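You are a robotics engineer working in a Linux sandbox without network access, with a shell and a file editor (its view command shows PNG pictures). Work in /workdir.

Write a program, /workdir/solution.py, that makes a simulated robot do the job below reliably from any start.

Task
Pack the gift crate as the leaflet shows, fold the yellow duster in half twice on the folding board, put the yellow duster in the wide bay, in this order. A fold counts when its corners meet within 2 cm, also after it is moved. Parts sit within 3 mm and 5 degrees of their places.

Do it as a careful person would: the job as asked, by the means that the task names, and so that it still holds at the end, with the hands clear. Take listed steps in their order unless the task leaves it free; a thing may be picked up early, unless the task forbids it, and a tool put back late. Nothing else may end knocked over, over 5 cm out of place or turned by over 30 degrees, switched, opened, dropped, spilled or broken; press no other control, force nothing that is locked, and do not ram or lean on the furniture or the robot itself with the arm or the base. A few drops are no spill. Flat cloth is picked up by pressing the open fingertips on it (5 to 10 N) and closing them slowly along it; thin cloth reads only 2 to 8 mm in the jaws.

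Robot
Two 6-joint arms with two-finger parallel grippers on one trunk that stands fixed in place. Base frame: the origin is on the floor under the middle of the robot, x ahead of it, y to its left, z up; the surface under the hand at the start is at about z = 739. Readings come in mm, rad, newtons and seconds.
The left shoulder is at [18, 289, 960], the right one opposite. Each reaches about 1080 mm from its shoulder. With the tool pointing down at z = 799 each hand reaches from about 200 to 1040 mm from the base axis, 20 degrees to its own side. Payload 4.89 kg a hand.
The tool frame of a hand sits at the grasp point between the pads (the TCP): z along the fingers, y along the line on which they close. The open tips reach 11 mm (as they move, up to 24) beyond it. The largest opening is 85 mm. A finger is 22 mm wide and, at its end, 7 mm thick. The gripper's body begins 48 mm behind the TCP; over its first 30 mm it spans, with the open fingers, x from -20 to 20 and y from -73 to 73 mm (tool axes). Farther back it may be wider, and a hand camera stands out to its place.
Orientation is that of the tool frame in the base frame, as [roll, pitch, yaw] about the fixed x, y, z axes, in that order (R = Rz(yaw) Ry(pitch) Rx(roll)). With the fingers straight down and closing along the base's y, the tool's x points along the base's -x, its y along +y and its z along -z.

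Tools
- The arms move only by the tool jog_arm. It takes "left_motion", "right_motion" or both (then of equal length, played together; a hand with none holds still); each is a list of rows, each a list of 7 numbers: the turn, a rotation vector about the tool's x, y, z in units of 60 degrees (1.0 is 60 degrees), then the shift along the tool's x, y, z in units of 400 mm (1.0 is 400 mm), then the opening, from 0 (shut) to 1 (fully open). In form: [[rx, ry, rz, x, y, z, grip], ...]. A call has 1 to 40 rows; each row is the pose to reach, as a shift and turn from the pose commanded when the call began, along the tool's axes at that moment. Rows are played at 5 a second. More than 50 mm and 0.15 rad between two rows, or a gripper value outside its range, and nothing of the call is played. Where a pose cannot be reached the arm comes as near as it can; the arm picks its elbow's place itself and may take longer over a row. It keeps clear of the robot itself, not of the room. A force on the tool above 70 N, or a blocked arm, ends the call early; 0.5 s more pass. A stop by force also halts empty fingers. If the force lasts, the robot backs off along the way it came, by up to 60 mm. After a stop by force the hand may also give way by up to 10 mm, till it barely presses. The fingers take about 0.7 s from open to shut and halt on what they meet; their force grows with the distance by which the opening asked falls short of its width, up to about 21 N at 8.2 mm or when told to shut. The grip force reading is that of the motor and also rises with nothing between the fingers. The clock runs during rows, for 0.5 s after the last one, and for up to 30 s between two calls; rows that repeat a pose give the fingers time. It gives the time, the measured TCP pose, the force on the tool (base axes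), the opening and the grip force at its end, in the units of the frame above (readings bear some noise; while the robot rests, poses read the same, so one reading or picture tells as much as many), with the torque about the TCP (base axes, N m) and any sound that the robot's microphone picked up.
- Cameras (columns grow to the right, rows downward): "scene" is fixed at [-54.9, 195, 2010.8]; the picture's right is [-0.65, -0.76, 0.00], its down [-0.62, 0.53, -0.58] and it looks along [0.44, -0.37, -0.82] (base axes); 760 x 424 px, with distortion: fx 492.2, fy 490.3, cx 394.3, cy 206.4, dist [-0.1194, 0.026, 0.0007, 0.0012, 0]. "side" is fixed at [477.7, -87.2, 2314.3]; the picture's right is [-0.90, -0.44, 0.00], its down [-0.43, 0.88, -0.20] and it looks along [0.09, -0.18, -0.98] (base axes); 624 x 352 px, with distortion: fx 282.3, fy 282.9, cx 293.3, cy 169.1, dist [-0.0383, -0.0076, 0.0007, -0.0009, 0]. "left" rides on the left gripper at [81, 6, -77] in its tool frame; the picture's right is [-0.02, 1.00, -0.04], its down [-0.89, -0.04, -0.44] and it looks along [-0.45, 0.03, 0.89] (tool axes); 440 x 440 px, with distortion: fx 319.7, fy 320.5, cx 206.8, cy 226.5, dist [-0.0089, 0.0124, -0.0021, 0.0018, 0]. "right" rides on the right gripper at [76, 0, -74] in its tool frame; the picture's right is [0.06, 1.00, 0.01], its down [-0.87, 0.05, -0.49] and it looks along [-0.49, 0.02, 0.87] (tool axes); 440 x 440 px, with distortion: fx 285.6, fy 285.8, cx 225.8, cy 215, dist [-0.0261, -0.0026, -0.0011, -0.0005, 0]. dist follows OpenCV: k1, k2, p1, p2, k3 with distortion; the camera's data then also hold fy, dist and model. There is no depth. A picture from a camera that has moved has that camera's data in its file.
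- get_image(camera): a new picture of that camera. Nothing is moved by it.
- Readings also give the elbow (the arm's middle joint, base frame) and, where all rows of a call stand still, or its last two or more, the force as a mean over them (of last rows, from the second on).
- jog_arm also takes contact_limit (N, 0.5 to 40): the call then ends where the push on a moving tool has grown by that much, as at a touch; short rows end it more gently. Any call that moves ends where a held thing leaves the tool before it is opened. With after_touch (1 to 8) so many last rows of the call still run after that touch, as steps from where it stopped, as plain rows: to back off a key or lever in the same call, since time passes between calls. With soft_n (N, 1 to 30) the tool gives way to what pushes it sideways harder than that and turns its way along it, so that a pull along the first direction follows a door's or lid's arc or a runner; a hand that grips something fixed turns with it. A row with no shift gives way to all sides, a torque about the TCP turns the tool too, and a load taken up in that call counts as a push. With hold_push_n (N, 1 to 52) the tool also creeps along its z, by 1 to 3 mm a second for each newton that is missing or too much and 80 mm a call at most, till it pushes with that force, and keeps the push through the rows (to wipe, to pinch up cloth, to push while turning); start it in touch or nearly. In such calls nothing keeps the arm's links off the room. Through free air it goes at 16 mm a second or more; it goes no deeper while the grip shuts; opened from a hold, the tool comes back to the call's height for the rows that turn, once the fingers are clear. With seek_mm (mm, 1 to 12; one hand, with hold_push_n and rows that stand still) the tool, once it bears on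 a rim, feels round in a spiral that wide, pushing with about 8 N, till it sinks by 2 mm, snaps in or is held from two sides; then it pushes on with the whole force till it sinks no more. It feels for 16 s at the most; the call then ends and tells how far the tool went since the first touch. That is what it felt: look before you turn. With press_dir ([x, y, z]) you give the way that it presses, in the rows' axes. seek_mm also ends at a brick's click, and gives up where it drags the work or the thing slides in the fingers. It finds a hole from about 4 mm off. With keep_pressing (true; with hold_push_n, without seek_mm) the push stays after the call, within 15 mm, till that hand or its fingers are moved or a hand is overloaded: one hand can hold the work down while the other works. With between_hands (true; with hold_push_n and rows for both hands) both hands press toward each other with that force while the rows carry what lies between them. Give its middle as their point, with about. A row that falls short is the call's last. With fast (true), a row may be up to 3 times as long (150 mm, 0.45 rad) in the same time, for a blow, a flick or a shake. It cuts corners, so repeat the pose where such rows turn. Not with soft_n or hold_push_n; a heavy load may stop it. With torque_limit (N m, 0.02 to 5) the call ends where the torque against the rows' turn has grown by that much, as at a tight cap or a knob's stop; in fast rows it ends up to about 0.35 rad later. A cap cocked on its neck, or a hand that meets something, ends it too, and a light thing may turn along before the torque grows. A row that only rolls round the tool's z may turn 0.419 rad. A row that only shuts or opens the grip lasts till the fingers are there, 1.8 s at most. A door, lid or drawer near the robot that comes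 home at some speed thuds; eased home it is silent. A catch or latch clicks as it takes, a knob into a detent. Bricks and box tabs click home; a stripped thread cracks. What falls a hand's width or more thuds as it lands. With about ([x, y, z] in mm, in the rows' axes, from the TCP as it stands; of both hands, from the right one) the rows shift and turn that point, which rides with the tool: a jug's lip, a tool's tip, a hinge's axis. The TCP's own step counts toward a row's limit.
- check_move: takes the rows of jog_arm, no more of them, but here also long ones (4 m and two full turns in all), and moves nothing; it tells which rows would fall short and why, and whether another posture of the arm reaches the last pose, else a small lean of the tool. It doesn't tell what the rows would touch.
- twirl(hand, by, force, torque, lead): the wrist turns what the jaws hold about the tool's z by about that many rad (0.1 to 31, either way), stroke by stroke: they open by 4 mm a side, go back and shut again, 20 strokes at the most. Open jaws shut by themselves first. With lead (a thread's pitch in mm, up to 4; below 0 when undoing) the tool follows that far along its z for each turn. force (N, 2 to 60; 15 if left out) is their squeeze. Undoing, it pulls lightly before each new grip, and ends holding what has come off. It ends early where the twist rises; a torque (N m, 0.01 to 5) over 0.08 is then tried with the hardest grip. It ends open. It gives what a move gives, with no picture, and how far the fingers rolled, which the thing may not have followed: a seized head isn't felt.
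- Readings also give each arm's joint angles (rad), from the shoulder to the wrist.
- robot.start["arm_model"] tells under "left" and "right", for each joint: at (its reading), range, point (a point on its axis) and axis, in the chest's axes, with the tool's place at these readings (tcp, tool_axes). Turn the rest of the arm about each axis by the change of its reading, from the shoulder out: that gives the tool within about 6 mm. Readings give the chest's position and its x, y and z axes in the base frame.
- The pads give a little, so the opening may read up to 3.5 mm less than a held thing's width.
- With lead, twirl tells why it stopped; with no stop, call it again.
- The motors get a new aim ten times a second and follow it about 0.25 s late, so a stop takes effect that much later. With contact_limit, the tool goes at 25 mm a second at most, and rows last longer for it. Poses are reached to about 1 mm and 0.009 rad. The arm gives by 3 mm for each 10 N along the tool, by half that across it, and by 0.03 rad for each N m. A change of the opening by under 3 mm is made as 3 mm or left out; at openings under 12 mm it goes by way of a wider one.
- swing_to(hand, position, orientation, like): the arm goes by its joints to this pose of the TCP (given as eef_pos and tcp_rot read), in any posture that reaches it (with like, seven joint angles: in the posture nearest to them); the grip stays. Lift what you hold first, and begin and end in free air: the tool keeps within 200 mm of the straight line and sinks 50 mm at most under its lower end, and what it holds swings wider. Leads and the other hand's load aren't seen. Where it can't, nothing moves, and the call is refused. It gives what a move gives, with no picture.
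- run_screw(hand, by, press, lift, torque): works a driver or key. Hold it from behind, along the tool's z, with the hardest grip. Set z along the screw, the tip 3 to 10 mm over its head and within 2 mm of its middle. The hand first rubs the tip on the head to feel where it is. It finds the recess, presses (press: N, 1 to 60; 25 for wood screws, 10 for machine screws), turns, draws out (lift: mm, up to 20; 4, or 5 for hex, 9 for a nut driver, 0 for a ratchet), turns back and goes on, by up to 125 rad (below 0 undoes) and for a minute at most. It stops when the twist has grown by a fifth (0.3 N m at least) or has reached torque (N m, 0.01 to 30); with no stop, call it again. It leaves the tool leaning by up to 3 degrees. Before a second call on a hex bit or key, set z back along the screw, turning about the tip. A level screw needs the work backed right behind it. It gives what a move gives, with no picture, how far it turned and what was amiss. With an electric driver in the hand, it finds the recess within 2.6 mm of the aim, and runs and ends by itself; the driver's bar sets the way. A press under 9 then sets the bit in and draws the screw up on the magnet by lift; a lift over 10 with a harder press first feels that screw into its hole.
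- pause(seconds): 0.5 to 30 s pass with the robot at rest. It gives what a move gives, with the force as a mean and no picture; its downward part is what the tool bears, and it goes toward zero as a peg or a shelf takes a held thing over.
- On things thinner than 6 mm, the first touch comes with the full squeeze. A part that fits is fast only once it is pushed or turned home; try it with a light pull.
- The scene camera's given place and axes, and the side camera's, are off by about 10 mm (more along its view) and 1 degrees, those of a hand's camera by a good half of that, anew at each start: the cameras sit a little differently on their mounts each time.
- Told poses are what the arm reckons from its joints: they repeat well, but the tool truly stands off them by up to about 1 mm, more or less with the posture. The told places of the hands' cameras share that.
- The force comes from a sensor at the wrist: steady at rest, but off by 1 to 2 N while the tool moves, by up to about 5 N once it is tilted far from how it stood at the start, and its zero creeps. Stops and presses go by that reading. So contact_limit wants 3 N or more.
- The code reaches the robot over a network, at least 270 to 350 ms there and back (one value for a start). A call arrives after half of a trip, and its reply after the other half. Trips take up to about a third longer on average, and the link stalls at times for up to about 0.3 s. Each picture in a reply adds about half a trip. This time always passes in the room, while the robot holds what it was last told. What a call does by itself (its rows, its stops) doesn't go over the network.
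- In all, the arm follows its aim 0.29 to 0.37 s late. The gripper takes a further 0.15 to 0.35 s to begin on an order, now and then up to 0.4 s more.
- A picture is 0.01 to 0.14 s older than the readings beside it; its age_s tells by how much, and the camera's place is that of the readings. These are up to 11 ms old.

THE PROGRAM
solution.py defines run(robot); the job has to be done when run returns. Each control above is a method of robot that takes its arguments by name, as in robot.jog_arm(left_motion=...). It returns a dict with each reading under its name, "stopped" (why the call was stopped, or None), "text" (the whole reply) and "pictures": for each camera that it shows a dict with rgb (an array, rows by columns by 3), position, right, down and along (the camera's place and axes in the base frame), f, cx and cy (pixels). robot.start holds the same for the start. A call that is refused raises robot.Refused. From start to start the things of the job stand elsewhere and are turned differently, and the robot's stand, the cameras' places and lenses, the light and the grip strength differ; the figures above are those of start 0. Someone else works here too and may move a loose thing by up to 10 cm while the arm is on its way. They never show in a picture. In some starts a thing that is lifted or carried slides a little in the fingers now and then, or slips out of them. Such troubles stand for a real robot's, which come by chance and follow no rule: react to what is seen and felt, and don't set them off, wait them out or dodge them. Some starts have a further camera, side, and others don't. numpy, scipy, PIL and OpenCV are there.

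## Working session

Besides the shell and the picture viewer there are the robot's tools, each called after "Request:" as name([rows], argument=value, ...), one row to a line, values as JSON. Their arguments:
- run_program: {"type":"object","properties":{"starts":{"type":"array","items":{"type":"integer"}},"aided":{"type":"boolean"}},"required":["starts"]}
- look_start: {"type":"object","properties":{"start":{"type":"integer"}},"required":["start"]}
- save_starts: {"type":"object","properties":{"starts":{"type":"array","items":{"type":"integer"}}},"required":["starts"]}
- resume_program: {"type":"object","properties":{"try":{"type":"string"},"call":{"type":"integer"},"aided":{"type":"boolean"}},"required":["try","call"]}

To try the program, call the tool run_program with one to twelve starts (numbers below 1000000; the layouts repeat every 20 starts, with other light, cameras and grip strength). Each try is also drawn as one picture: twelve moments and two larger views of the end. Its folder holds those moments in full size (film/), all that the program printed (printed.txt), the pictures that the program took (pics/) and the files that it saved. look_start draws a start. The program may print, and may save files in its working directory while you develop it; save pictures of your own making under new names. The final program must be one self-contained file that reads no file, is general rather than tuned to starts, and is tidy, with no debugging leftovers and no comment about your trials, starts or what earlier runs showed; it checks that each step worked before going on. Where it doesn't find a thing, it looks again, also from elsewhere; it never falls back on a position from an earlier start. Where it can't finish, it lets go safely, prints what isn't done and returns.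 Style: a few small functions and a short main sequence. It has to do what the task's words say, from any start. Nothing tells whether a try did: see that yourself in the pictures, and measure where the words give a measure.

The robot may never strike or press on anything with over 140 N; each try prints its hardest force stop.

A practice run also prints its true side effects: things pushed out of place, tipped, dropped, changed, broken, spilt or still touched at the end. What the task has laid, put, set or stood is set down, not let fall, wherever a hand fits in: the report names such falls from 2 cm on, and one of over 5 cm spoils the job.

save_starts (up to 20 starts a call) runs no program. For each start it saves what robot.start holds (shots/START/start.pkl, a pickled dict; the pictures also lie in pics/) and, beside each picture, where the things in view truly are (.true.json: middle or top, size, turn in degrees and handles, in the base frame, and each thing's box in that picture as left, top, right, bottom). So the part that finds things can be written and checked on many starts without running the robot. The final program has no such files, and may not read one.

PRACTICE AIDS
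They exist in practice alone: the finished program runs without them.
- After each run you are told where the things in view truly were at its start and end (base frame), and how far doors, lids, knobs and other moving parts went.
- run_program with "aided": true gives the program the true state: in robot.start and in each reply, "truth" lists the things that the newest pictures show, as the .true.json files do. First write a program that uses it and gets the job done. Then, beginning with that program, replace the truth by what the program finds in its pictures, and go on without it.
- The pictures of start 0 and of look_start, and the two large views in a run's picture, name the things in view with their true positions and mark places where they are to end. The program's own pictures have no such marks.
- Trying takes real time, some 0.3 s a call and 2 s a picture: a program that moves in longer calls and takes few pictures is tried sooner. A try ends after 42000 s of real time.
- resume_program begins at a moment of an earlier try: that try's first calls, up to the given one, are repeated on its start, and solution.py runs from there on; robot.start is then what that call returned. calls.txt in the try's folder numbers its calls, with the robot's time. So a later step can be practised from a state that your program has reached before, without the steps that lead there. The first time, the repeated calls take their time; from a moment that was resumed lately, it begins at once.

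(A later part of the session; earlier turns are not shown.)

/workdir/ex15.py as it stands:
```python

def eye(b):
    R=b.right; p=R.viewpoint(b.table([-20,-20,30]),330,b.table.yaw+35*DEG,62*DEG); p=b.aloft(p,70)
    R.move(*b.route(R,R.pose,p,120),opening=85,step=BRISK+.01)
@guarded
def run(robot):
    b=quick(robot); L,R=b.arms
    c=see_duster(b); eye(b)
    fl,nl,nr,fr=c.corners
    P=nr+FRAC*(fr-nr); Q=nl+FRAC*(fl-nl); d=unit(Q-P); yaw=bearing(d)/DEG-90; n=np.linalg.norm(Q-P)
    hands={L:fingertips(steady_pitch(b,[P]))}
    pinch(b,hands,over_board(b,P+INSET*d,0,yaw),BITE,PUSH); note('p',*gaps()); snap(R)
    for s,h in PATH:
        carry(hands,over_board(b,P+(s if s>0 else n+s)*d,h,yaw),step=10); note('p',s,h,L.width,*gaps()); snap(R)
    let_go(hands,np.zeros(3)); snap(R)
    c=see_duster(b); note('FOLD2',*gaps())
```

```bash
cd /workdir && cat src/c_vision.py src/d_things.py
```

```text
# ---------------------------------------------------------------- edges

def chroma(tone):
    """Red and blue against green."""
    return tone[..., ::2] - tone[..., 1:2]


def pieces(corners, length=12.0, closed=False):
    """A polyline as short segments."""
    corners = np.array(list(corners) + list(corners[:1] if closed else []), float)
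    cuts = [np.linspace(a, b, 1 + max(1, round(np.linalg.norm(b - a) / length))) for a, b in zip(corners, corners[1:])]
    return np.concatenate([np.stack([cut[:-1], cut[1:]], 1) for cut in cuts])


def rectangle(half_x, half_y, z):
    return np.array([[half_x, half_y, z], [-half_x, half_y, z], [-half_x, -half_y, z], [half_x, -half_y, z]], float)


def nearest_edges(picture, segments, reach):
    """Per segment: the edge point seen beside it, the image normal, its strength, and whether it is in view."""
    ends = picture.pixels(segments)
    middle, along = ends.mean(1), ends[:, 1] - ends[:, 0]
    normal = unit(along[:, ::-1] * [1, -1])
    across = np.arange(-reach - 1, reach + 1.25, 0.5)
    grid = (middle[:, None, None] + np.linspace(-0.35, 0.35, 5)[:, None, None] * along[:, None, None]
            + across[:, None] * normal[:, None, None])
    tone, clear = picture.at(grid.reshape(len(ends), -1, 2))
    profile = np.exp(tone).reshape(len(ends), 5, -1, 3).mean(1)
    slope = np.linalg.norm((profile[:, 2:] - profile[:, :-2]) / profile.mean(1, keepdims=True), axis=-1)
    before, here, after = slope[:, :-2], slope[:, 1:-1], slope[:, 2:]
    peaks = here * (here >= before) * (here > after)
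    best = np.arange(len(ends)), (np.sqrt(peaks) * np.exp(-0.7 * (across[2:-2] / reach) ** 2)).argmax(1)
    shift = across[2:-2][best[1]] + 0.25 * np.clip((after - before) / (2 * here - before - after + 1e-9), -1, 1)[best]
    return middle + shift[:, None] * normal, normal, peaks[best], clear.all(1)


def fit_edges(pictures, edges, spread, reaches, solids=()):
    """Find the corrections x, about as large as spread, that put edges(x, picture) on the pictures' edges.

    Returns x and the share of the visible segments that found an edge, for the worse of x's first two directions.
    """
    x = np.zeros(len(spread))
    for reach in reaches:
        found = []
        for picture in pictures:
            segments = edges(x, picture)
            point, normal, strength, seen = nearest_edges(picture, segments, reach)
            for solid in solids:
                seen &= ~solid.hides(edges(0 * x, picture).mean(1), picture.pose.p)
            found.append((picture, seen, point[seen], normal[seen], strength[seen]))
        weight = np.clip((np.concatenate([f[-1] for f in found]) - 0.02) / 0.06, 0, 1)

        def misses(x):
            return np.concatenate([((picture.pixels(edges(x, picture)[seen]).mean(1) - point) * normal).sum(1)
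                                   for picture, seen, point, normal, _ in found])

        for _ in range(3):
            miss = misses(x)
            slopes = np.column_stack([(misses(x + step) - miss) * 100 for step in np.diag(spread) / 100])
            trust = weight / (1 + (miss / (0.3 * reach)) ** 2)
            x = x - spread * np.linalg.solve(slopes.T * trust @ slopes + np.eye(len(x)),
                                             slopes.T @ (trust * miss) + x / spread)
    telling = slopes[:, :2] ** 2
    return x, ((weight * (np.abs(misses(x)) < 1.3)) @ telling / (telling.sum(0) + 2)).min()


# ---------------------------------------------------------------- the table

BOARD_HALF, BOARD_TOP = 160.0, 5.0


def spot_board(pictures, z):
    """The table's frame under the middle of the green folding board, roughly, and how clearly it shows."""
    best = (0.0, None)
    for yaw in np.arange(-30, 31, 2) * DEG:
        frame = level([550, 250, z + BOARD_TOP], yaw)
        points = frame(sheet(np.arange(-480, 480, 4), np.arange(-680, 680, 4)))
        score = np.zeros((4,) + points.shape[:2])
        for picture in pictures:
            tone, clear = picture.sample(points)
            green = np.where(clear, -chroma(tone)[..., 0], np.nan)
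            for k, (axis, sign) in enumerate(itertools.product((0, 1), (1, -1))):
                step = np.roll(green, 38 * sign, axis) - np.roll(green, 42 * sign, axis)
                step = ndimage.uniform_filter1d(np.clip(np.nan_to_num(step) / 0.15, -1, 1), 80, 1 - axis)
                score[k] = np.maximum(score[k], step)
        cell = np.unravel_index(score.mean(0).argmax(), score.shape[1:])
        if score.mean(0)[cell] > best[0]:
            best = score.mean(0)[cell], level(points[cell] - BOARD_TOP * UP, yaw)
    return best[1], best[0]


def fit_board(pictures, table):
    outline = pieces(rectangle(BOARD_HALF, BOARD_HALF, BOARD_TOP), 16, closed=True)
    outward = np.cross(unit(outline[:, 1] - outline[:, 0]), UP)

    def edges(x, picture):
        facing = outward @ table.local(picture.pose.p) > BOARD_HALF
        return (table @ level(x[:3], x[3]))(outline - BOARD_TOP * UP * facing[:, None, None])

    x, _ = fit_edges(pictures, edges, [10, 10, 10, 0.05], (8, 5, 3, 2))
    return table @ level(x[:3], x[3])


def table_grey(pictures, table):
    """The colour of the bare table beside the board, as these pictures show it."""
    points = table(sheet(np.arange(170, 200, 4), np.arange(-400, 150, 4)))
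    return np.median(np.vstack([tone[clear] for tone, clear in (p.sample(points) for p in pictures)]), axis=0)


# ---------------------------------------------------------------- the crate and its parts

def merge(samples):
    """The mean of several pictures' values, each where it has a clear view."""
    total = sum(values * clear[..., None] for values, clear in samples)
    return total / np.maximum(sum(clear for _, clear in samples), 1)[..., None]


def shade(tone):
    """Brightness, red and blue."""
    return np.concatenate([tone[..., 1:2], chroma(tone)], -1)


def from_above(pictures, points):
    """Per point of a level grid: the way its edges run, as a vector of twice their angle, and its shade."""
    samples = []
    for picture in pictures:
        tone, clear = picture.sample(points)
        dx, dy = np.gradient(cv2.GaussianBlur(tone, (0, 0), 0.8), axis=(0, 1))
        xx, yy, xy = (dx * dx).sum(-1), (dy * dy).sum(-1), (dx * dy).sum(-1)
        run = np.stack([yy - xx, -2 * xy], -1) / (xx + yy + 0.004)[..., None]
        samples.append((np.concatenate([run, shade(tone - picture.owner.grey)], -1), clear))
    return np.float32(merge(samples))


def gather(image, cells, weights=1.0):
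    """Per cell of the image: the weighted mean of the cells at these offsets from it."""
    cells = np.round(cells).astype(int)
    reach = np.abs(cells).max(0)
    kernel = np.zeros(2 * reach + 1, np.float32)
    np.add.at(kernel, tuple((cells + reach).T), weights / len(cells))
    return cv2.filter2D(image, -1, kernel, borderType=cv2.BORDER_CONSTANT)


def ring(radius, z, count=24):
    return np.array([radius * heading(angle) + z * UP for angle in np.arange(count) * 2 * np.pi / count])


class Thing:
    """An upright thing. Its measures hold for scale 1, in a frame under the middle of its foot.

    Each kind gives rims (its level outlines), patches (points, their shade, and the leeway of that),
    blocks (the arguments of Boxes; so many of them are hollow) and edges(eye). A part also gives its height,
    the lowest point that fingertips may reach on it, its width there, and the turns in degrees at which it can be gripped and at which it fits.
    """
    pose, scale, patches, bands, hollow = None, 1.0, (), (), 0

    def solids(self, pose=None):
        return [Box(pose or self.pose, *(self.scale * np.array(v) for v in block)) for block in self.blocks]

    def spot(self, pictures, area, half_size, yaws, scales=None, cell=1.0, taken=()):
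        """Look for the best match round the origin of the frame that it would stand on. Returns how good it is."""
        margin = 1.15 * np.linalg.norm(self.rims[0][..., :2], axis=-1).max() + 8
        grid = sheet(*(np.arange(-half - margin, half + margin, cell) for half in half_size))
        heights = {points[..., 2].max() for points in self.rims + [patch[0] for patch in self.patches]}
        layers = {z: from_above(pictures, area(grid + self.scale * z * UP)) for z in heights}
        free = (np.abs(grid[..., :2]) <= half_size).all(-1)
        for box in taken:
            free &= box.distance(area(grid + 20 * UP)) > 8
        best = -np.inf
        for yaw, scale in itertools.product(yaws, [self.scale] if scales is None else scales):
            to_cells = turn(UP * yaw * DEG)[:2].T * scale / cell
            score = np.where(free, 0.0, -9.0)
            for rim in self.rims:
                middles, angle = rim.mean(1) @ to_cells, 2 * bearing(((rim[:, 1] - rim[:, 0]) @ to_cells).T)
                for k, weights in enumerate((np.cos(angle), np.sin(angle))):
                    score = score + gather(layers[rim[0, 0, 2]][..., k], middles, weights) / len(self.rims)
            for points, colour, leeway in self.patches:
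                miss = (gather(layers[points[0, 2]][..., 2:], points @ to_cells) - colour) / leeway
                score = score - 0.05 * np.minimum((miss ** 2).sum(-1), 12)
            for points, weight in self.bands:
                score = score + weight * gather(layers[points[0, 2]][..., 2], points @ to_cells)
            if score.max() > best:
                best, self.scale = score.max(), scale
                self.pose = area @ level(grid.reshape(-1, 3)[score.argmax()], yaw * DEG)
        return best

    def fit(self, pictures, others=(), lift=1e-4, growth=1e-6):
        """Refine the pose by the edges in the pictures. Returns the share of them that was found."""
        def edges(x, picture):
            return (self.pose @ level(x[:3], x[3]))((self.scale + x[4]) * shapes[picture])

        shapes = {picture: self.edges(self.pose.local(picture.pose.p) / self.scale) for picture in pictures}
        solids = self.solids()[self.hollow:] + [box for other in others for box in other.solids()]
        x, share = fit_edges(pictures, edges, [3, 3, lift, 0.05, growth], (6, 4, 3, 2), solids)
        self.pose, self.scale = self.pose @ level(x[:3], x[3]), self.scale + x[4]
        return share


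class Crate(Thing):
    """Its x runs from the open front to the back wall."""
    name = "gift crate"
    LENGTH, WIDTH, WALL, RIM, FLOOR = 151.0, 87.9, 7.35, 46.5, 5.5
    SIDE_GROOVES, BACK_GROOVES, GROOVE = (88.3, 30.7, -141.5), (27.8, -27.8), 3.25

    def __init__(self):
        x, y = self.LENGTH, self.WIDTH
        back, side = x - self.WALL, y - self.WALL
        self.outer = np.array([[-x, y, 0], [x, y, 0], [x, -y, 0], [-x, -y, 0]])
        self.inner = np.array([[-x, -side, 0], [back, -side, 0], [back, side, 0], [-x, side, 0]])
        self.tops = []
        self.add_top(np.vstack([self.outer, self.inner]) + self.RIM * UP)
        self.blocks = [([-x, side, 0], [x, y, self.RIM]), ([-x, -y, 0], [x, -side, self.RIM]),
                       ([back, -y, 0], [x, y, self.RIM]), ([-x, -y, 0], [x, y, self.FLOOR])]
        lips = [-self.GROOVE, self.GROOVE]
        self.lips = np.vstack([lattice(np.add.outer(self.SIDE_GROOVES, lips).flat, [-side, side], [0]),
                               lattice([back], np.add.outer(self.BACK_GROOVES, lips).flat, [0])])

    def add_top(self, outline):
        """Count the top of a wall or of a fitted board among the lines that the crate is known by."""
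        self.tops.append(outline)
        self.rims = [np.vstack([pieces(top, 2, closed=True) for top in self.tops])]

    def edges(self, eye):
        sill = self.inner[[0, 3]] + self.FLOOR * UP * (eye[0] > -self.LENGTH)
        grooves = [pieces([lip + 10 * UP, lip + self.RIM * UP], 9) for lip in self.lips]
        return np.vstack([*(pieces(top, closed=True) for top in self.tops), pieces(sill), *grooves])

    def bulk(self):
        reach = self.scale * np.array([self.LENGTH + 7, self.WIDTH + 7, self.RIM + 4])
        return Box(self.pose, reach * [-1, -1, 0], reach)

    def bay(self):
        """The frame on the floor in the middle of the wide bay."""
        return self.pose @ Pose(self.scale * np.array([np.mean(self.SIDE_GROOVES[1:]), 0, self.FLOOR]))


class Slat(Thing):
    """A divider or the name board, standing on its edge along its x. Slots open downward."""
    height, width = 39.0, 5.25

    def __init__(self, name, length, colour, leeway, slots=()):
        self.name, self.slots = name, slots
        self.turns, self.grip_turns = (0,) if slots else (0, 180), (0, 180)
        self.hold = [31.5 if slots else 0, 0, 12.5]
        self.top = rectangle(length / 2, self.width / 2, self.height)
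        outline = pieces(self.top, 1, closed=True)
        self.rims = [outline, outline, np.vstack([pieces(self.top[[0, 3]], 1), pieces(self.top[[1, 2]], 1)])]
        self.patches = [(lattice(np.arange(-length / 2, length / 2), [0], [self.height]), colour, leeway)]
        self.blocks = [(self.top[2] * [1, 1, 0], self.top[0])]

    def edges(self, eye):
        uprights = [pieces([corner, corner - 30 * UP], 6) for corner in self.top]
        return np.vstack([pieces(self.top, closed=True), *uprights])

    def slot_contrast(self, pictures, others):
        """How much more its face shows slots where they should be than where they would be if it were turned round."""
        samples = []
        for picture in pictures:
            eye = unit(self.pose.local(picture.pose.p))[1]
            xs = np.add.outer(np.outer([1, -1], self.slots), [-5.5, 0, 5.5]).ravel()
            points = self.pose(self.scale * lattice(xs, [np.sign(eye) * 3], range(9, 18))).reshape(len(xs), -1, 3)
            tone, clear = picture.sample(points)
            for box in (box for other in others for box in other.solids()):
                clear &= ~box.hides(points, picture.pose.p)
            samples.append((tone - picture.owner.grey, clear & (abs(eye) > 0.3)))
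        beside, at, beyond_it = np.moveaxis(shade(merge(samples)).mean(1).reshape(2, -1, 3, 3), 2, 0)
        depth = ((at - beside) * (at - beyond_it)).sum((1, 2))
        return depth[0] - depth[1]


class Round(Thing):
    """A bottle, spool or jar, as drums (radius, from, to) stacked from the top down."""
    turns = grip_turns = range(0, 360, 15)

    def __init__(self, name, drums, patches):
        self.name, self.drums, self.patches = name, drums, patches
        radius, _, self.height = drums[0]
        self.width, self.hold = 2 * radius, [0, 0, max(self.height - 20, 43.5)]
        self.rims = [pieces(ring(radius, self.height), 1, closed=True)]
        self.blocks = [([-r, -r, low], [r, r, high], r) for r, low, high in drums]

    def edges(self, eye):
        lines = [pieces(ring(self.width / 2, self.height), closed=True)]
        for (radius, low, high), side in itertools.product(self.drums, (1, -1)):
            flank = radius * heading(bearing(eye) + side * np.arccos(radius / max(np.hypot(*eye[:2]), radius)))
            lines.append(pieces([flank + low * UP, flank + high * UP], 8))
        return np.vstack(lines)


class Pot(Thing):
    """A square pot that narrows toward its foot; its corners stand a little above its rim."""
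    name = "seedling pot"
    turns = grip_turns = range(0, 360, 90)
    hollow = 1
    height, width, hold = 62.0, 43.5, [0, 0, 43.5]
    rims = [pieces(rectangle(half, half, 57.5), 1, closed=True) for half in (21.6, 18.2)]
    patches = [(ring(9, 57.5), [-0.72, 0.15, -0.15], [0.4, 0.08, 0.12])]
    bands = [(pieces(rectangle(half, half, 57.5), 1, closed=True)[:, 0], weight)
             for half, weight in ((16.5, -0.35), (19.9, 0.5), (23.3, -0.15))]
    blocks = [([-22, -22, 45], [22, 22, 62]), ([-17, -17, 0], [17, 17, 45])]

    def edges(self, eye):
        rim = [pieces([[half, -12, 57.5], [half, 12, 57.5]], 6) for half in (21.6, 18.2)]
        side = np.vstack(rim + [pieces([[17.5, 17.5, 5], [21.4, 21.4, 55]], 10)])
        return np.vstack([level([0, 0, 0], angle * DEG)(side) for angle in self.turns])


def kit():
    """The parts in the leaflet's order, each with its place in the crate: x, y and turn in degrees."""
    long = ("long divider", 165, [0.22, 0.06, -0.08], [0.35, 0.07, 0.12])
    short = ("short divider", 123, [-0.24, 0.21, -0.2], [0.35, 0.09, 0.15], (-53.7, 3.8))
    bottle = [(11.05, 70, 86.8), (18.3, 0, 55)]
    feed = [(ring(6, 86.8), [0.65, 0, 0.05], [0.35, 0.08, 0.15]), (ring(16, 57), [-0.2, -0.3, -0.1], [0.6, 0.2, 0.2])]
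    oil = [(ring(6, 86.8), [-0.43, 0, 0.08], [0.4, 0.08, 0.13]), (ring(16, 57), [-0.7, 0.25, -0.15], [0.4, 0.15, 0.2])]
    spool = [(ring(14, 62.6), [0.32, 0.17, -0.26], [0.35, 0.09, 0.16])]
    wax = [(ring(14, 60.7), [0.38, 0.19, -0.85], [0.35, 0.12, 0.3])]
    return {Slat(*long): (88.3, 0, 90), Slat(*long): (30.7, 0, 90),
            Slat(*short): (84.4, 27.8, 0), Slat(*short): (84.4, -27.8, 0),
            Round("twine spool", [(20.75, 0, 62.6)], spool): (117.3, 0, 0),
            Round("feed bottle", bottle, feed): (117.3, 55.5, 0),
            Round("oil bottle", bottle, oil): (117.3, -55.5, 0),
            Pot(): (59.5, 55.5, 0), Pot(): (59.5, -55.5, 0),
            Round("wax jar", [(21.65, 0, 60.7)], wax): (59.5, 0, 0),
            Slat("name board", 165, [-0.6, 0.72, 0], [0.35, 0.2, 0.3]): (-141.5, 0, 90)}
```

```bash
cd /workdir && cat src/e_bench.py; cat src/j_main.py; cat ex25.py; cat mk.sh
```

```text
# ---------------------------------------------------------------- getting about

CRATE_AREA, RACK_AREA = [30, -285, 25], [104, -509, 35]  # where to look, in table axes
GOODS_AREA, LEAFLET_AREA = [-90, -530, 35], [300, -440, 95]


class Bench:
    """The two arms, and what is known about the table and the things on it."""

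    def __init__(self, robot):
        self.robot = robot
        self.arms = self.left, self.right = Arm(robot, "left"), Arm(robot, "right")
        self.table = self.crate = None
        self.parts, self.packed = kit(), []

    def other(self, arm):
        return self.right if arm is self.left else self.left

    def others(self, part):
        return [thing for thing in (self.crate, *self.parts) if thing is not part and thing.pose]

    def ahead(self, arm, point):
        """The direction from the arm's shoulder to a point, in degrees from the table's x."""
        return (bearing(point - arm.base) - self.table.yaw) / DEG

    def furniture(self):
        """The shelf beside the table, the wall behind it and the room that the leaflet may take."""
        return [Box(self.table, [65, -1500, -700], [600, -688, 1200]),
                Box(self.table, [490, -1500, -700], [900, 1500, 1200]),
                Box(self.table @ Pose([215, -285, 0], turn([0, 0.62, 0])), [0, -260, 0], [200, 260, 345])]

    def room(self, arm, pose):
        """How far the arm stays from the furniture."""
        spheres, hand = arm.spheres(pose), pose(hand_points(60))
        return min(min(box.distance(spheres).min() - 45, box.distance(hand).min() + 15) for box in self.furniture())

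    def aloft(self, pose, height):
        """The pose, raised if need be till all of the hand is this high over the table."""
        return pose + UP * max(0, self.table.p[2] + height - pose(hand_points(0))[:, 2].min())

    def route(self, arm, start, goal, height):
        """Stops on a way over the things on the table that keeps off the furniture, or None."""
        up, over = (within_reach(arm, self.aloft(pose, height)) for pose in (start, goal))
        front = self.table([-130, -330, height + 70])
        round_shoulder = [tool(arm.base + [200, 440, 100], 70 * DEG)] * int(min(start.p[0], goal.p[0]) < arm.base[0])
        for detour in ([], [Pose(front, up.R)], [Pose(front, over.R)], [Pose(front, up.R), Pose(front, over.R)]):
            stops = [start, up, *round_shoulder, *detour, over, goal]
            poses = [pose for a, b in zip(stops, stops[1:]) for pose in arm.line(a, b, arm.steps(a, b, BRISK))]
            least = min(20, self.room(arm, start) - 2)
            if all(arm.reaches(pose, slack=1) and self.room(arm, pose) > least for pose in poses):
                return poses
        return None

    def travel(self, arm, goal, opening=None, height=115, step=BRISK):
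        """Go to a pose in free air; the other arm makes way. Returns why the arm stopped early, or None."""
        poses = self.route(arm, arm.pose, goal, height)
        if poses is None:
            raise Failed(f"the {arm.name} arm has no free way")
        if self.crowded(arm, poses):
            self.park(self.other(arm))
        return arm.move(*poses, opening=opening, step=step + 0.01 * (step > SLOW))

    def crowded(self, arm, poses):
        other = self.other(arm)
        theirs = np.vstack([other.spheres(other.pose), other.pose.p])
        ours = np.vstack([np.vstack([arm.spheres(pose), pose.p]) for pose in poses])
        return np.linalg.norm(ours[:, None] - theirs, axis=-1).min() < 200 and not self.parked(other)

    def parked(self, arm):
        return np.linalg.norm(arm.pose.p - arm.rest.p) < 20

    def park(self, arm):
        if not self.parked(arm):
            arm.move(*(self.route(arm, arm.pose, arm.rest, 130) or [self.aloft(arm.pose, 130)]), step=BRISK + 0.01)

    def view(self, arm, target, distance, yaw, slant, height=105):
        """A picture of a place given in table axes, from near the direction asked for, or None."""
        for more in (0, 8, 16, 24):
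            pose = arm.viewpoint(self.table(target), distance, self.table.yaw + yaw * DEG, (slant + more) * DEG)
            pose = self.aloft(pose, height)
            if arm.reaches(pose) and self.room(arm, pose) > 35 and self.route(arm, arm.pose, pose, height):
                self.travel(arm, pose, None, height)
                return arm.look()
        return None

    def views(self, arm, target, directions):
        pictures = [self.view(arm, target, *direction) for direction in directions]
        return [picture for picture in pictures if picture]


def find_table(bench):
    """Place the table by its folding board, seen from above; look further round if it isn't under the left hand."""
    arm, rough_z = bench.left, 740
    pictures = [arm.picture]
    places = [[550, 300, rough_z], [550, 500, rough_z], [650, 150, rough_z], [450, 350, rough_z]]
    for place in places:
        table, clearness = spot_board(pictures, rough_z)
        poses = [arm.viewpoint(table.p if clearness > 0.3 else place, 420, 0, slant * DEG) for slant in (0, 10, 20, 30)]
        pose = next(filter(arm.reaches, poses), poses[-1])
        if bench.crowded(arm, [pose]):
            bench.right.move(bench.right.pose + [350 - bench.right.pose.p[0], 0, 0])
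        arm.move(pose, step=BRISK)
        pictures.append(arm.look())
        table, clearness = spot_board(pictures[-1:], rough_z)
        if clearness > 0.55:
            bench.table = fit_board(pictures, table)
            return pictures
    raise Failed("the folding board is not to be seen")


def circle_crate(bench, arm):
    """Pictures of the crate's part of the table from all round."""
    ahead = bench.ahead(arm, bench.table(CRATE_AREA))
    return bench.views(arm, CRATE_AREA, [(330, ahead - 100, 10), (300, ahead - 60, 38), (400, ahead - 20, 5),
                                         (330, ahead + 20, 40), (280, ahead + 60, 30), (330, ahead + 100, 10),
                                         (380, 0, 0)])


# ---------------------------------------------------------------- the job

def prepare_folding(bench):
    """Find the table's edge and the best place along it; the left arm now rests with its shoulder turned away."""
    see_duster(bench, [-70, 0])
    bench.front = table_front(bench.left.picture, bench.table)
    bench.left.rest = tool(bench.table([-790, bench.table.local(bench.left.base)[1] + 400, 300]), 120 * DEG)
    return best_place(bench, {bench.left: 100, bench.right: -100}, range(-20, 71, 10))[1]


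def fold_duster(bench):
    cloth = first_fold(bench, prepare_folding(bench))
    note("FOLD1", *gaps())
    cloth = second_fold(bench, cloth)
    note("FOLD2", *gaps())
    return cloth

@guarded
def run(robot):
    b=Bench(robot); take_stock(b); keep(b)
    for p in b.parts:
        try: pack(b,p)
        except Failed as e: note('FAILED',e)
    keep(b); note('PACKED'); STATE['eye']=b.arms
    put_away(b,fold_duster(b)); note('END',*gaps())
# sh mk.sh ex15.py 'A=1;B=2'
(cat src/*.py debug.py $1; echo "$2") > solution.py; python3 -c "import solution"
```

```bash
cd /workdir && cat src/f_pack.py
```

```text
# ---------------------------------------------------------------- finding the parts

CLEAR_MATCH, FAINT_MATCH = 0.38, 0.2
RACK_FLOOR = 5.0


def find_crate(bench, pictures):
    crate = Crate()
    area, yaws, scales = bench.table @ level([-10, -285, 0]), np.arange(-24, 25, 1.5), np.arange(0.9, 1.15, 0.02)
    crate.spot(pictures[::2], area, (120, 110), yaws, scales, cell=2)
    scales = crate.scale + np.arange(-0.02, 0.021, 0.008)
    if crate.spot(pictures[1::2], crate.pose, (8, 8), np.arange(-1.5, 2, 0.5), scales) < CLEAR_MATCH:
        raise Failed("the crate is not to be seen")
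    crate.fit(pictures, lift=3, growth=0.02)
    return crate


def spot_part(bench, part, pictures):
    """Look for a part in pictures of the rack or the table. Tells whether it is there."""
    others = bench.others(part)
    taken = [bench.crate.bulk()] + [box for other in others for box in other.solids()]
    ground = bench.table + UP * (bench.crate.pose.p[2] - bench.table.p[2])
    if isinstance(part, Slat):
        area, half_size, yaws = level([*RACK_AREA[:2], RACK_FLOOR * part.scale]), (105, 50), range(82, 99)
    else:
        area, half_size, yaws = level([45, -515, 0]), (245, 165), range(0, 90, 4) if isinstance(part, Pot) else [0]
    score = part.spot(pictures, ground @ area, half_size, yaws, taken=taken)
    note("spot", part.name, round(score, 2))
    if score < CLEAR_MATCH:
        part.pose = None
        return False
    part.fit(pictures, others)
    return True


def take_stock(bench):
    """Look all round, set the cameras right and find the crate and its parts."""
    pictures, around, rack = find_table(bench), {}, []
    bench.park(bench.right)
    for arm in bench.arms:
        around[arm] = circle_crate(bench, arm)
        pictures += around[arm] + bench.views(arm, LEAFLET_AREA, [(260, -arm.side * 20, 45)])
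        rack += bench.views(arm, RACK_AREA, [(260, 0, 35), (260, -arm.side * 45, 20), (300, 0, 5)])
    goods = view_goods(bench, 0)
    calibrate(bench.arms, pictures + rack + goods)
    bench.table = fit_board(pictures[:9], bench.table)
    for arm in bench.arms:
        arm.grey = table_grey(around[arm], bench.table)
    bench.crate = find_crate(bench, around[bench.left] + around[bench.right])
    for part in bench.parts:
        part.scale = bench.crate.scale
        spot_part(bench, part, rack if isinstance(part, Slat) else goods)
    for part in bench.parts:
        if part.pose and isinstance(part, Slat) and part.slots:
            face_right_way(bench, part, rack)


def view_goods(bench, turned):
    near = [(350, turned + yaw, slant) for yaw, slant in ((0, 0), (60, 20), (-60, 20), (0, 25))]
    far = [(350, turned - 30, 35), (350, turned, 45)]
    return bench.views(bench.right, GOODS_AREA, near) + bench.views(bench.right, [130, -610, 35], far)


def face_right_way(bench, slat, pictures):
    """Tell by its slots which way round a divider stands."""
    for direction in ((240, 0, 38), (220, 15, 30), (220, -15, 45), None):
        contrast = slat.slot_contrast(pictures, bench.others(slat)) if pictures else 0
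        note("slots", round(contrast, 2))
        if abs(contrast) > 0.05:
            slat.pose = slat.pose @ level([0, 0, 0], np.pi * (contrast < 0))
            return
        pictures = direction and bench.views(bench.right, bench.table.local(slat.pose(15 * UP)), [direction])
    raise Failed(f"the slots of the {slat.name} are not to be seen")


def search(bench, part):
    """Find a part that is not where it was last seen."""
    for turned in (0, 25, -25):
        if isinstance(part, Slat):
            pictures = bench.views(bench.right, RACK_AREA, [(280, turned, 35), (280, turned + 45, 20), (320, 0, 5)])
        else:
            pictures = view_goods(bench, turned)
        if spot_part(bench, part, pictures):
            if isinstance(part, Slat) and part.slots:
                face_right_way(bench, part, pictures)
            return
    raise Failed(f"the {part.name} is not to be found")


def confirm(bench, part, pictures):
    """Refine a part's pose in close pictures. Tells whether it is still there."""
    before = part.pose
    score = part.spot(pictures, part.pose, (10, 10), [0] if isinstance(part, Round) else range(-6, 7))
    share = part.fit(pictures, bench.others(part), lift=0.3 if len(pictures) > 1 else 1e-4)
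    note("confirm", "%.2f %.2f" % (score, share), before.local(part.pose.p).round(1), err(part))
    if score < FAINT_MATCH:
        part.pose = None
    return part.pose is not None


def track_crate(bench, arm, picture, leeway=0.0):
    """Follow the crate and what is in it, once it is off by the leeway. Tells whether the picture was enough."""
    crate, before = bench.crate, bench.crate.pose
    share = crate.fit([picture], bench.others(crate), lift=0.3)
    shift = np.linalg.norm(crate.pose.p - before.p)
    note("crate", "%.2f" % share, before.local(crate.pose.p).round(1), err(crate))
    steady = share > 0.35 and shift < 4
    if not steady:
        ahead = bench.ahead(arm, before.p)
        pictures = bench.views(arm, bench.table.local(before.p), [(400, ahead + yaw, 10, 180) for yaw in (-40, 40, 0)])
        if crate.spot(pictures, before, (120, 120), np.arange(-30, 31, 1.5), cell=2) < FAINT_MATCH:
            raise Failed("the crate is not to be seen")
        crate.spot(pictures, crate.pose, (4, 4), np.arange(-1.5, 2, 0.5))
        crate.fit(pictures)
        note("REFOUND crate", err(crate))
    elif shift < leeway:
        crate.pose = before
    for part in bench.packed:
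        part.pose = crate.pose @ before.inverse() @ part.pose
    return steady


def close_view(bench, arm, part, like):
    """Pictures, one or none, from close above a part, with the hand turned as in the pose given."""
    yaw = (bearing(-like.R[:, 0]) - bench.table.yaw) / DEG
    return bench.views(arm, bench.table.local(part.pose(part.scale * part.height * UP)), [(220, yaw, 0)])


# ---------------------------------------------------------------- packing

def clearance(pose, opening, obstacles):
    """How far the hand stays from the obstacles on its way straight down to the pose."""
    points = pose(hand_points(opening)) + np.arange(0, 61, 12)[:, None, None] * UP
    return min(box.distance(points).min() for box in obstacles)


def grip_on(part, pitch):
    """The tool's pose in the frame of a part that it holds as deeply as it may."""
    depth = part.scale * (part.height - part.hold[2])
    pose = tool(part.scale * np.array(part.hold) + depth / 2 * UP, 0, pitch * DEG)
    past_middle = (depth / 2 - 11 * abs(np.sin(pitch * DEG))) / np.cos(pitch * DEG)
    return pose @ Pose([0, 0, past_middle - tip_reach(part.scale * part.width)])


def best_stance(bench, arm, part, frames, pitch, opening):
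    """Of several frames of the part, the one in which this grip is easiest, and how easy."""
    obstacles = [box for other in bench.others(part) for box in other.solids()]
    stances = [(-np.inf, None)]
    for frame in frames:
        pose = frame @ grip_on(part, pitch)
        over = bench.aloft(pose, carrying_height(part))
        if arm.reaches(pose) and arm.reaches(over):
            room, gap = min(bench.room(arm, pose), bench.room(arm, over)), clearance(pose, opening, obstacles)
            if room > 22 and gap > 0:
                _, stretch, roll = arm.posture(pose)
                strain = abs(roll) + max(stretch - 760, 0) / 20
                stances.append((2 * min(gap, 5) + min(room, 60) / 10 - strain, frame))
    return max(stances, key=lambda stance: stance[0])


def carrying_height(part):
    return part.scale * (105 + part.hold[2]) + 10


def openings(part):
    """The jaws' opening to take a part and to let go of it."""
    width = part.scale * part.width
    return width + 16, max(width + 5, 15)


def plan_transfer(bench, part, goal, arms=None):
    """The arm and its poses to take the part and to set it at the goal, or None."""
    best = (-np.inf, None)
    for arm, pitch in itertools.product(arms or bench.arms, range(-40, 41, 10)):
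        for grip_turns in [part.grip_turns] if len(part.turns) > 1 else zip(part.grip_turns):
            frames = ([pose @ level([0, 0, 0], angle * DEG) for angle in grip_turns] for pose in (part.pose, goal))
            (ease, start), (more, end) = (best_stance(bench, arm, part, choice, pitch, opening)
                                          for choice, opening in zip(frames, openings(part)))
            ease += more - (pitch / 14) ** 2 - 2 * bench.parked(arm)
            if ease > best[0]:
                best = ease, (arm, start @ grip_on(part, pitch), end @ grip_on(part, pitch))
    return best[1]


def seat_of(bench, part):
    x, y, angle = bench.parts[part]
    return bench.crate.pose @ level(bench.crate.scale * np.array([x, y, Crate.FLOOR]), angle * DEG)


def pick_up(bench, part, arm, grip):
    """Look at the part and take it with the grip that is given in its frame. Tells whether the jaws hold it."""
    start = part.pose @ grip
    pictures = close_view(bench, arm, part, start)
    bench.travel(arm, bench.aloft(start, 105), FULL_OPENING, 105)
    if not confirm(bench, part, [arm.look()]) or not confirm(bench, part, pictures + [arm.picture]):
        return False
    arm.move(arm.pose, opening=openings(part)[0])
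    stopped = arm.move(part.pose @ grip, step=5, contact_limit=7)
    if not stopped:
        arm.move(arm.pose, opening=0)
    note("grip", stopped, arm.width, inhand(part, arm, grip))
    if stopped or abs(arm.width + 0.5 - part.scale * part.width) > 3:
        withdraw(bench, arm, openings(part)[0])
        return False
    arm.load = [box.corners() for box in part.solids(grip.inverse())]
    part.pose = None
    arm.move(arm.pose + 20 * UP, step=8)
    return True


def withdraw(bench, arm, opening):
    arm.load = []
    arm.move(arm.pose, opening=opening)
    arm.move(arm.pose, arm.pose + 25 * UP, step=12)
    arm.move(bench.aloft(arm.pose, 105))
    arm.move(arm.pose, opening=FULL_OPENING)


def touch_down(arm, pose, limit):
    """Go down to the pose till something bears. Returns how far above the pose that was."""
    if arm.pose.p[2] < pose.p[2] + 14 or not arm.move(pose + 8 * UP, step=4, contact_limit=limit):
        arm.move(pose + -4 * UP, step=3, contact_limit=limit)
    return arm.pose.p[2] - pose.p[2]


def sway(arm, pose, width):
    """Rock the two ends of a board from side to side, each at its own pace, while bearing down lightly."""
    beat = np.r_[np.linspace(0, 1, 33), 1, 1]
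    near, far = (width * np.sin(2 * np.pi * swings * beat) for swings in (4, 3))
    arm.play([level(pose.p + pose.R[:, 1] * (a + b) / 2 - depth * UP, (a - b) / 160) @ Pose(np.zeros(3), pose.R)
              for a, b, depth in zip(near, far, 5 * beat)], contact_limit=14)


def board_load(arm):
    """The upward force on the held board, and the force at one of its ends that would tilt it as hard."""
    return np.array([arm.force[2], arm.torque @ arm.pose.R[:, 1] / 80])


def slot_in(slat, arm, pose):
    """Lower a board into its grooves, feeling for them at the rim. Tells whether it went all the way in."""
    free, rim = board_load(arm), slat.scale * (Crate.RIM - Crate.FLOOR)
    for width, along in ((1.5, 0), (3, 0), (2, 3), (2, -3), (4, 0)):
        aim = pose + along * unit(np.cross(pose.R[:, 1], UP))
        arm.move(aim + (arm.pose.p[2] - pose.p[2]) * UP, aim + (rim - 1) * UP, step=4, contact_limit=4)
        entry = arm.pose.p[2] - pose.p[2]
        sway(arm, arm.pose, width)
        note("  load", round(entry - rim, 1), board_load(arm) - free)
        if np.abs(board_load(arm) - free).max() < 2.5:
            return entry - touch_down(arm, Pose([*arm.pose.p[:2], pose.p[2]], pose.R), 7) > 0.8 * rim
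        note("down", round(entry, 1))
        arm.move(arm.pose + 10 * UP, step=4)
    return False


def set_in_bay(bench, part, arm, grip):
    """Stand the held part in the wide bay, where it can be taken afresh."""
    bay = bench.crate.bay() @ Pose([-8, 0, 0])
    for frame in (bay @ level([0, 0, 0], angle * DEG) for angle in part.grip_turns):
        over = bench.aloft(frame @ grip, carrying_height(part))
        if arm.reaches(frame @ grip) and bench.route(arm, arm.pose, over, carrying_height(part)):
            bench.travel(arm, over, None, carrying_height(part), SLOW)
            if touch_down(arm, frame @ grip, 15) > 3:
                arm.move(arm.pose, opening=part.scale * part.width + 7)
                touch_down(arm, frame @ grip + 4 * UP, 8)
                arm.move(arm.pose, opening=0)
            part.pose = frame
            return withdraw(bench, arm, openings(part)[0])
    raise Failed(f"the {part.name} cannot be set down")


def bring_over(bench, part, arm, grip, seated):
    """Carry the part to just over its place; seated is the tool's pose there. Tells whether it is still held."""
    high, low = carrying_height(part), part.scale * (Crate.RIM - Crate.FLOOR + 20) * UP
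    aside, sightings = [25 * (seated.p[0] < 0), 0, 0], 0  # keeps the crate's front in view
    for _ in range(6):
        end = bench.crate.pose @ (seated + aside)
        stopped = bench.travel(arm, end + low if sightings else bench.aloft(end, high), None, high, SLOW)
        arm.look()
        note("held", arm.width, inhand(part, arm, grip))
        if stopped or arm.width < 2:
            return False
        steady = track_crate(bench, arm, arm.picture, leeway=0 if isinstance(part, Slat) else 2.5)
        sightings = sightings + 1 if steady else 0
        if sightings == 2:
            return not arm.move(*[bench.crate.pose @ seated + low] * 3, step=10)
    raise Failed("the crate does not keep still")


def press_home(bench, slat, arm):
    """Press on a board with the shut fingers, which also tells how high it stands."""
    top = slat.pose(slat.scale * np.array([slat.hold[0], 0, slat.height]))
    lowest = arm.pose([np.clip(-110 * arm.pose.R[2, 0], -11, 11), 0, tip_reach(0)])
    over, touching = arm.pose, arm.pose + (top - lowest)
    arm.move(over, opening=0)
    slat.pose = slat.pose + touch_down(arm, touching, 8) * UP
    arm.move(over)
    arm.move(over, opening=FULL_OPENING)


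def is_seated(bench, part, arm):
    """Check a part against its place: a board by touch, and goods from above."""
    if isinstance(part, Slat):
        press_home(bench, part, arm)
    pictures = close_view(bench, arm, part, arm.pose) or [arm.look()]
    track_crate(bench, arm, pictures[0])
    if isinstance(part, Slat):
        note("SET", part.name, seat_err(part))
        note("home", round(seat_of(bench, part).local(part.pose.p)[2], 1))
        return abs(seat_of(bench, part).local(part.pose.p)[2]) < 3.2
    if not confirm(bench, part, pictures):
        return False
    off = seat_of(bench, part).inverse() @ part.pose
    askew = 0 if isinstance(part, Round) else abs(wrap(off.yaw, np.pi / 2)) / DEG
    note("SET", part.name, off.p[:2].round(1), round(askew, 1), seat_err(part))
    return np.hypot(*off.p[:2]) < 2.0 and askew < 3.5


def transfer(bench, part):
    """Take the part from where it was last seen and set it in its place. Tells whether it sits there."""
    plan = plan_transfer(bench, part, seat_of(bench, part))
    if plan is None:
        raise Failed(f"no hand gets at the {part.name}")
    arm, start, end = plan
    grip, seated = part.pose.inverse() @ start, bench.crate.pose.inverse() @ end
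    note("PLAN", part.name, arm.name, round(np.arcsin(-start.R[2, 0]) / DEG))
    if not pick_up(bench, part, arm, grip):
        return False
    if not bring_over(bench, part, arm, grip, seated):
        note("LOST")
        withdraw(bench, arm, FULL_OPENING)
        return False
    end = bench.crate.pose @ seated
    if not (slot_in(part, arm, end) if isinstance(part, Slat) else touch_down(arm, end, 5) < 25):
        note("BLOCKED", inhand(part, arm, grip))
        arm.move(end + 70 * UP, step=8)
        set_in_bay(bench, part, arm, grip)
        return False
    note("down", round(arm.pose.p[2] - end.p[2], 1), inhand(part, arm, grip))
    part.pose = bench.crate.pose @ seated @ grip.inverse()
    withdraw(bench, arm, openings(part)[1])
    return is_seated(bench, part, arm)


def pack(bench, part):
    for _ in range(6):
        if part.pose is None:
            search(bench, part)
        if transfer(bench, part):
            bench.packed.append(part)
            part.pose = seat_of(bench, part)
            if isinstance(part, Slat):
                bench.crate.add_top(bench.crate.pose.local(part.pose(part.scale * part.top)) / part.scale)
            return
    raise Failed(f"the {part.name} does not go in")
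```

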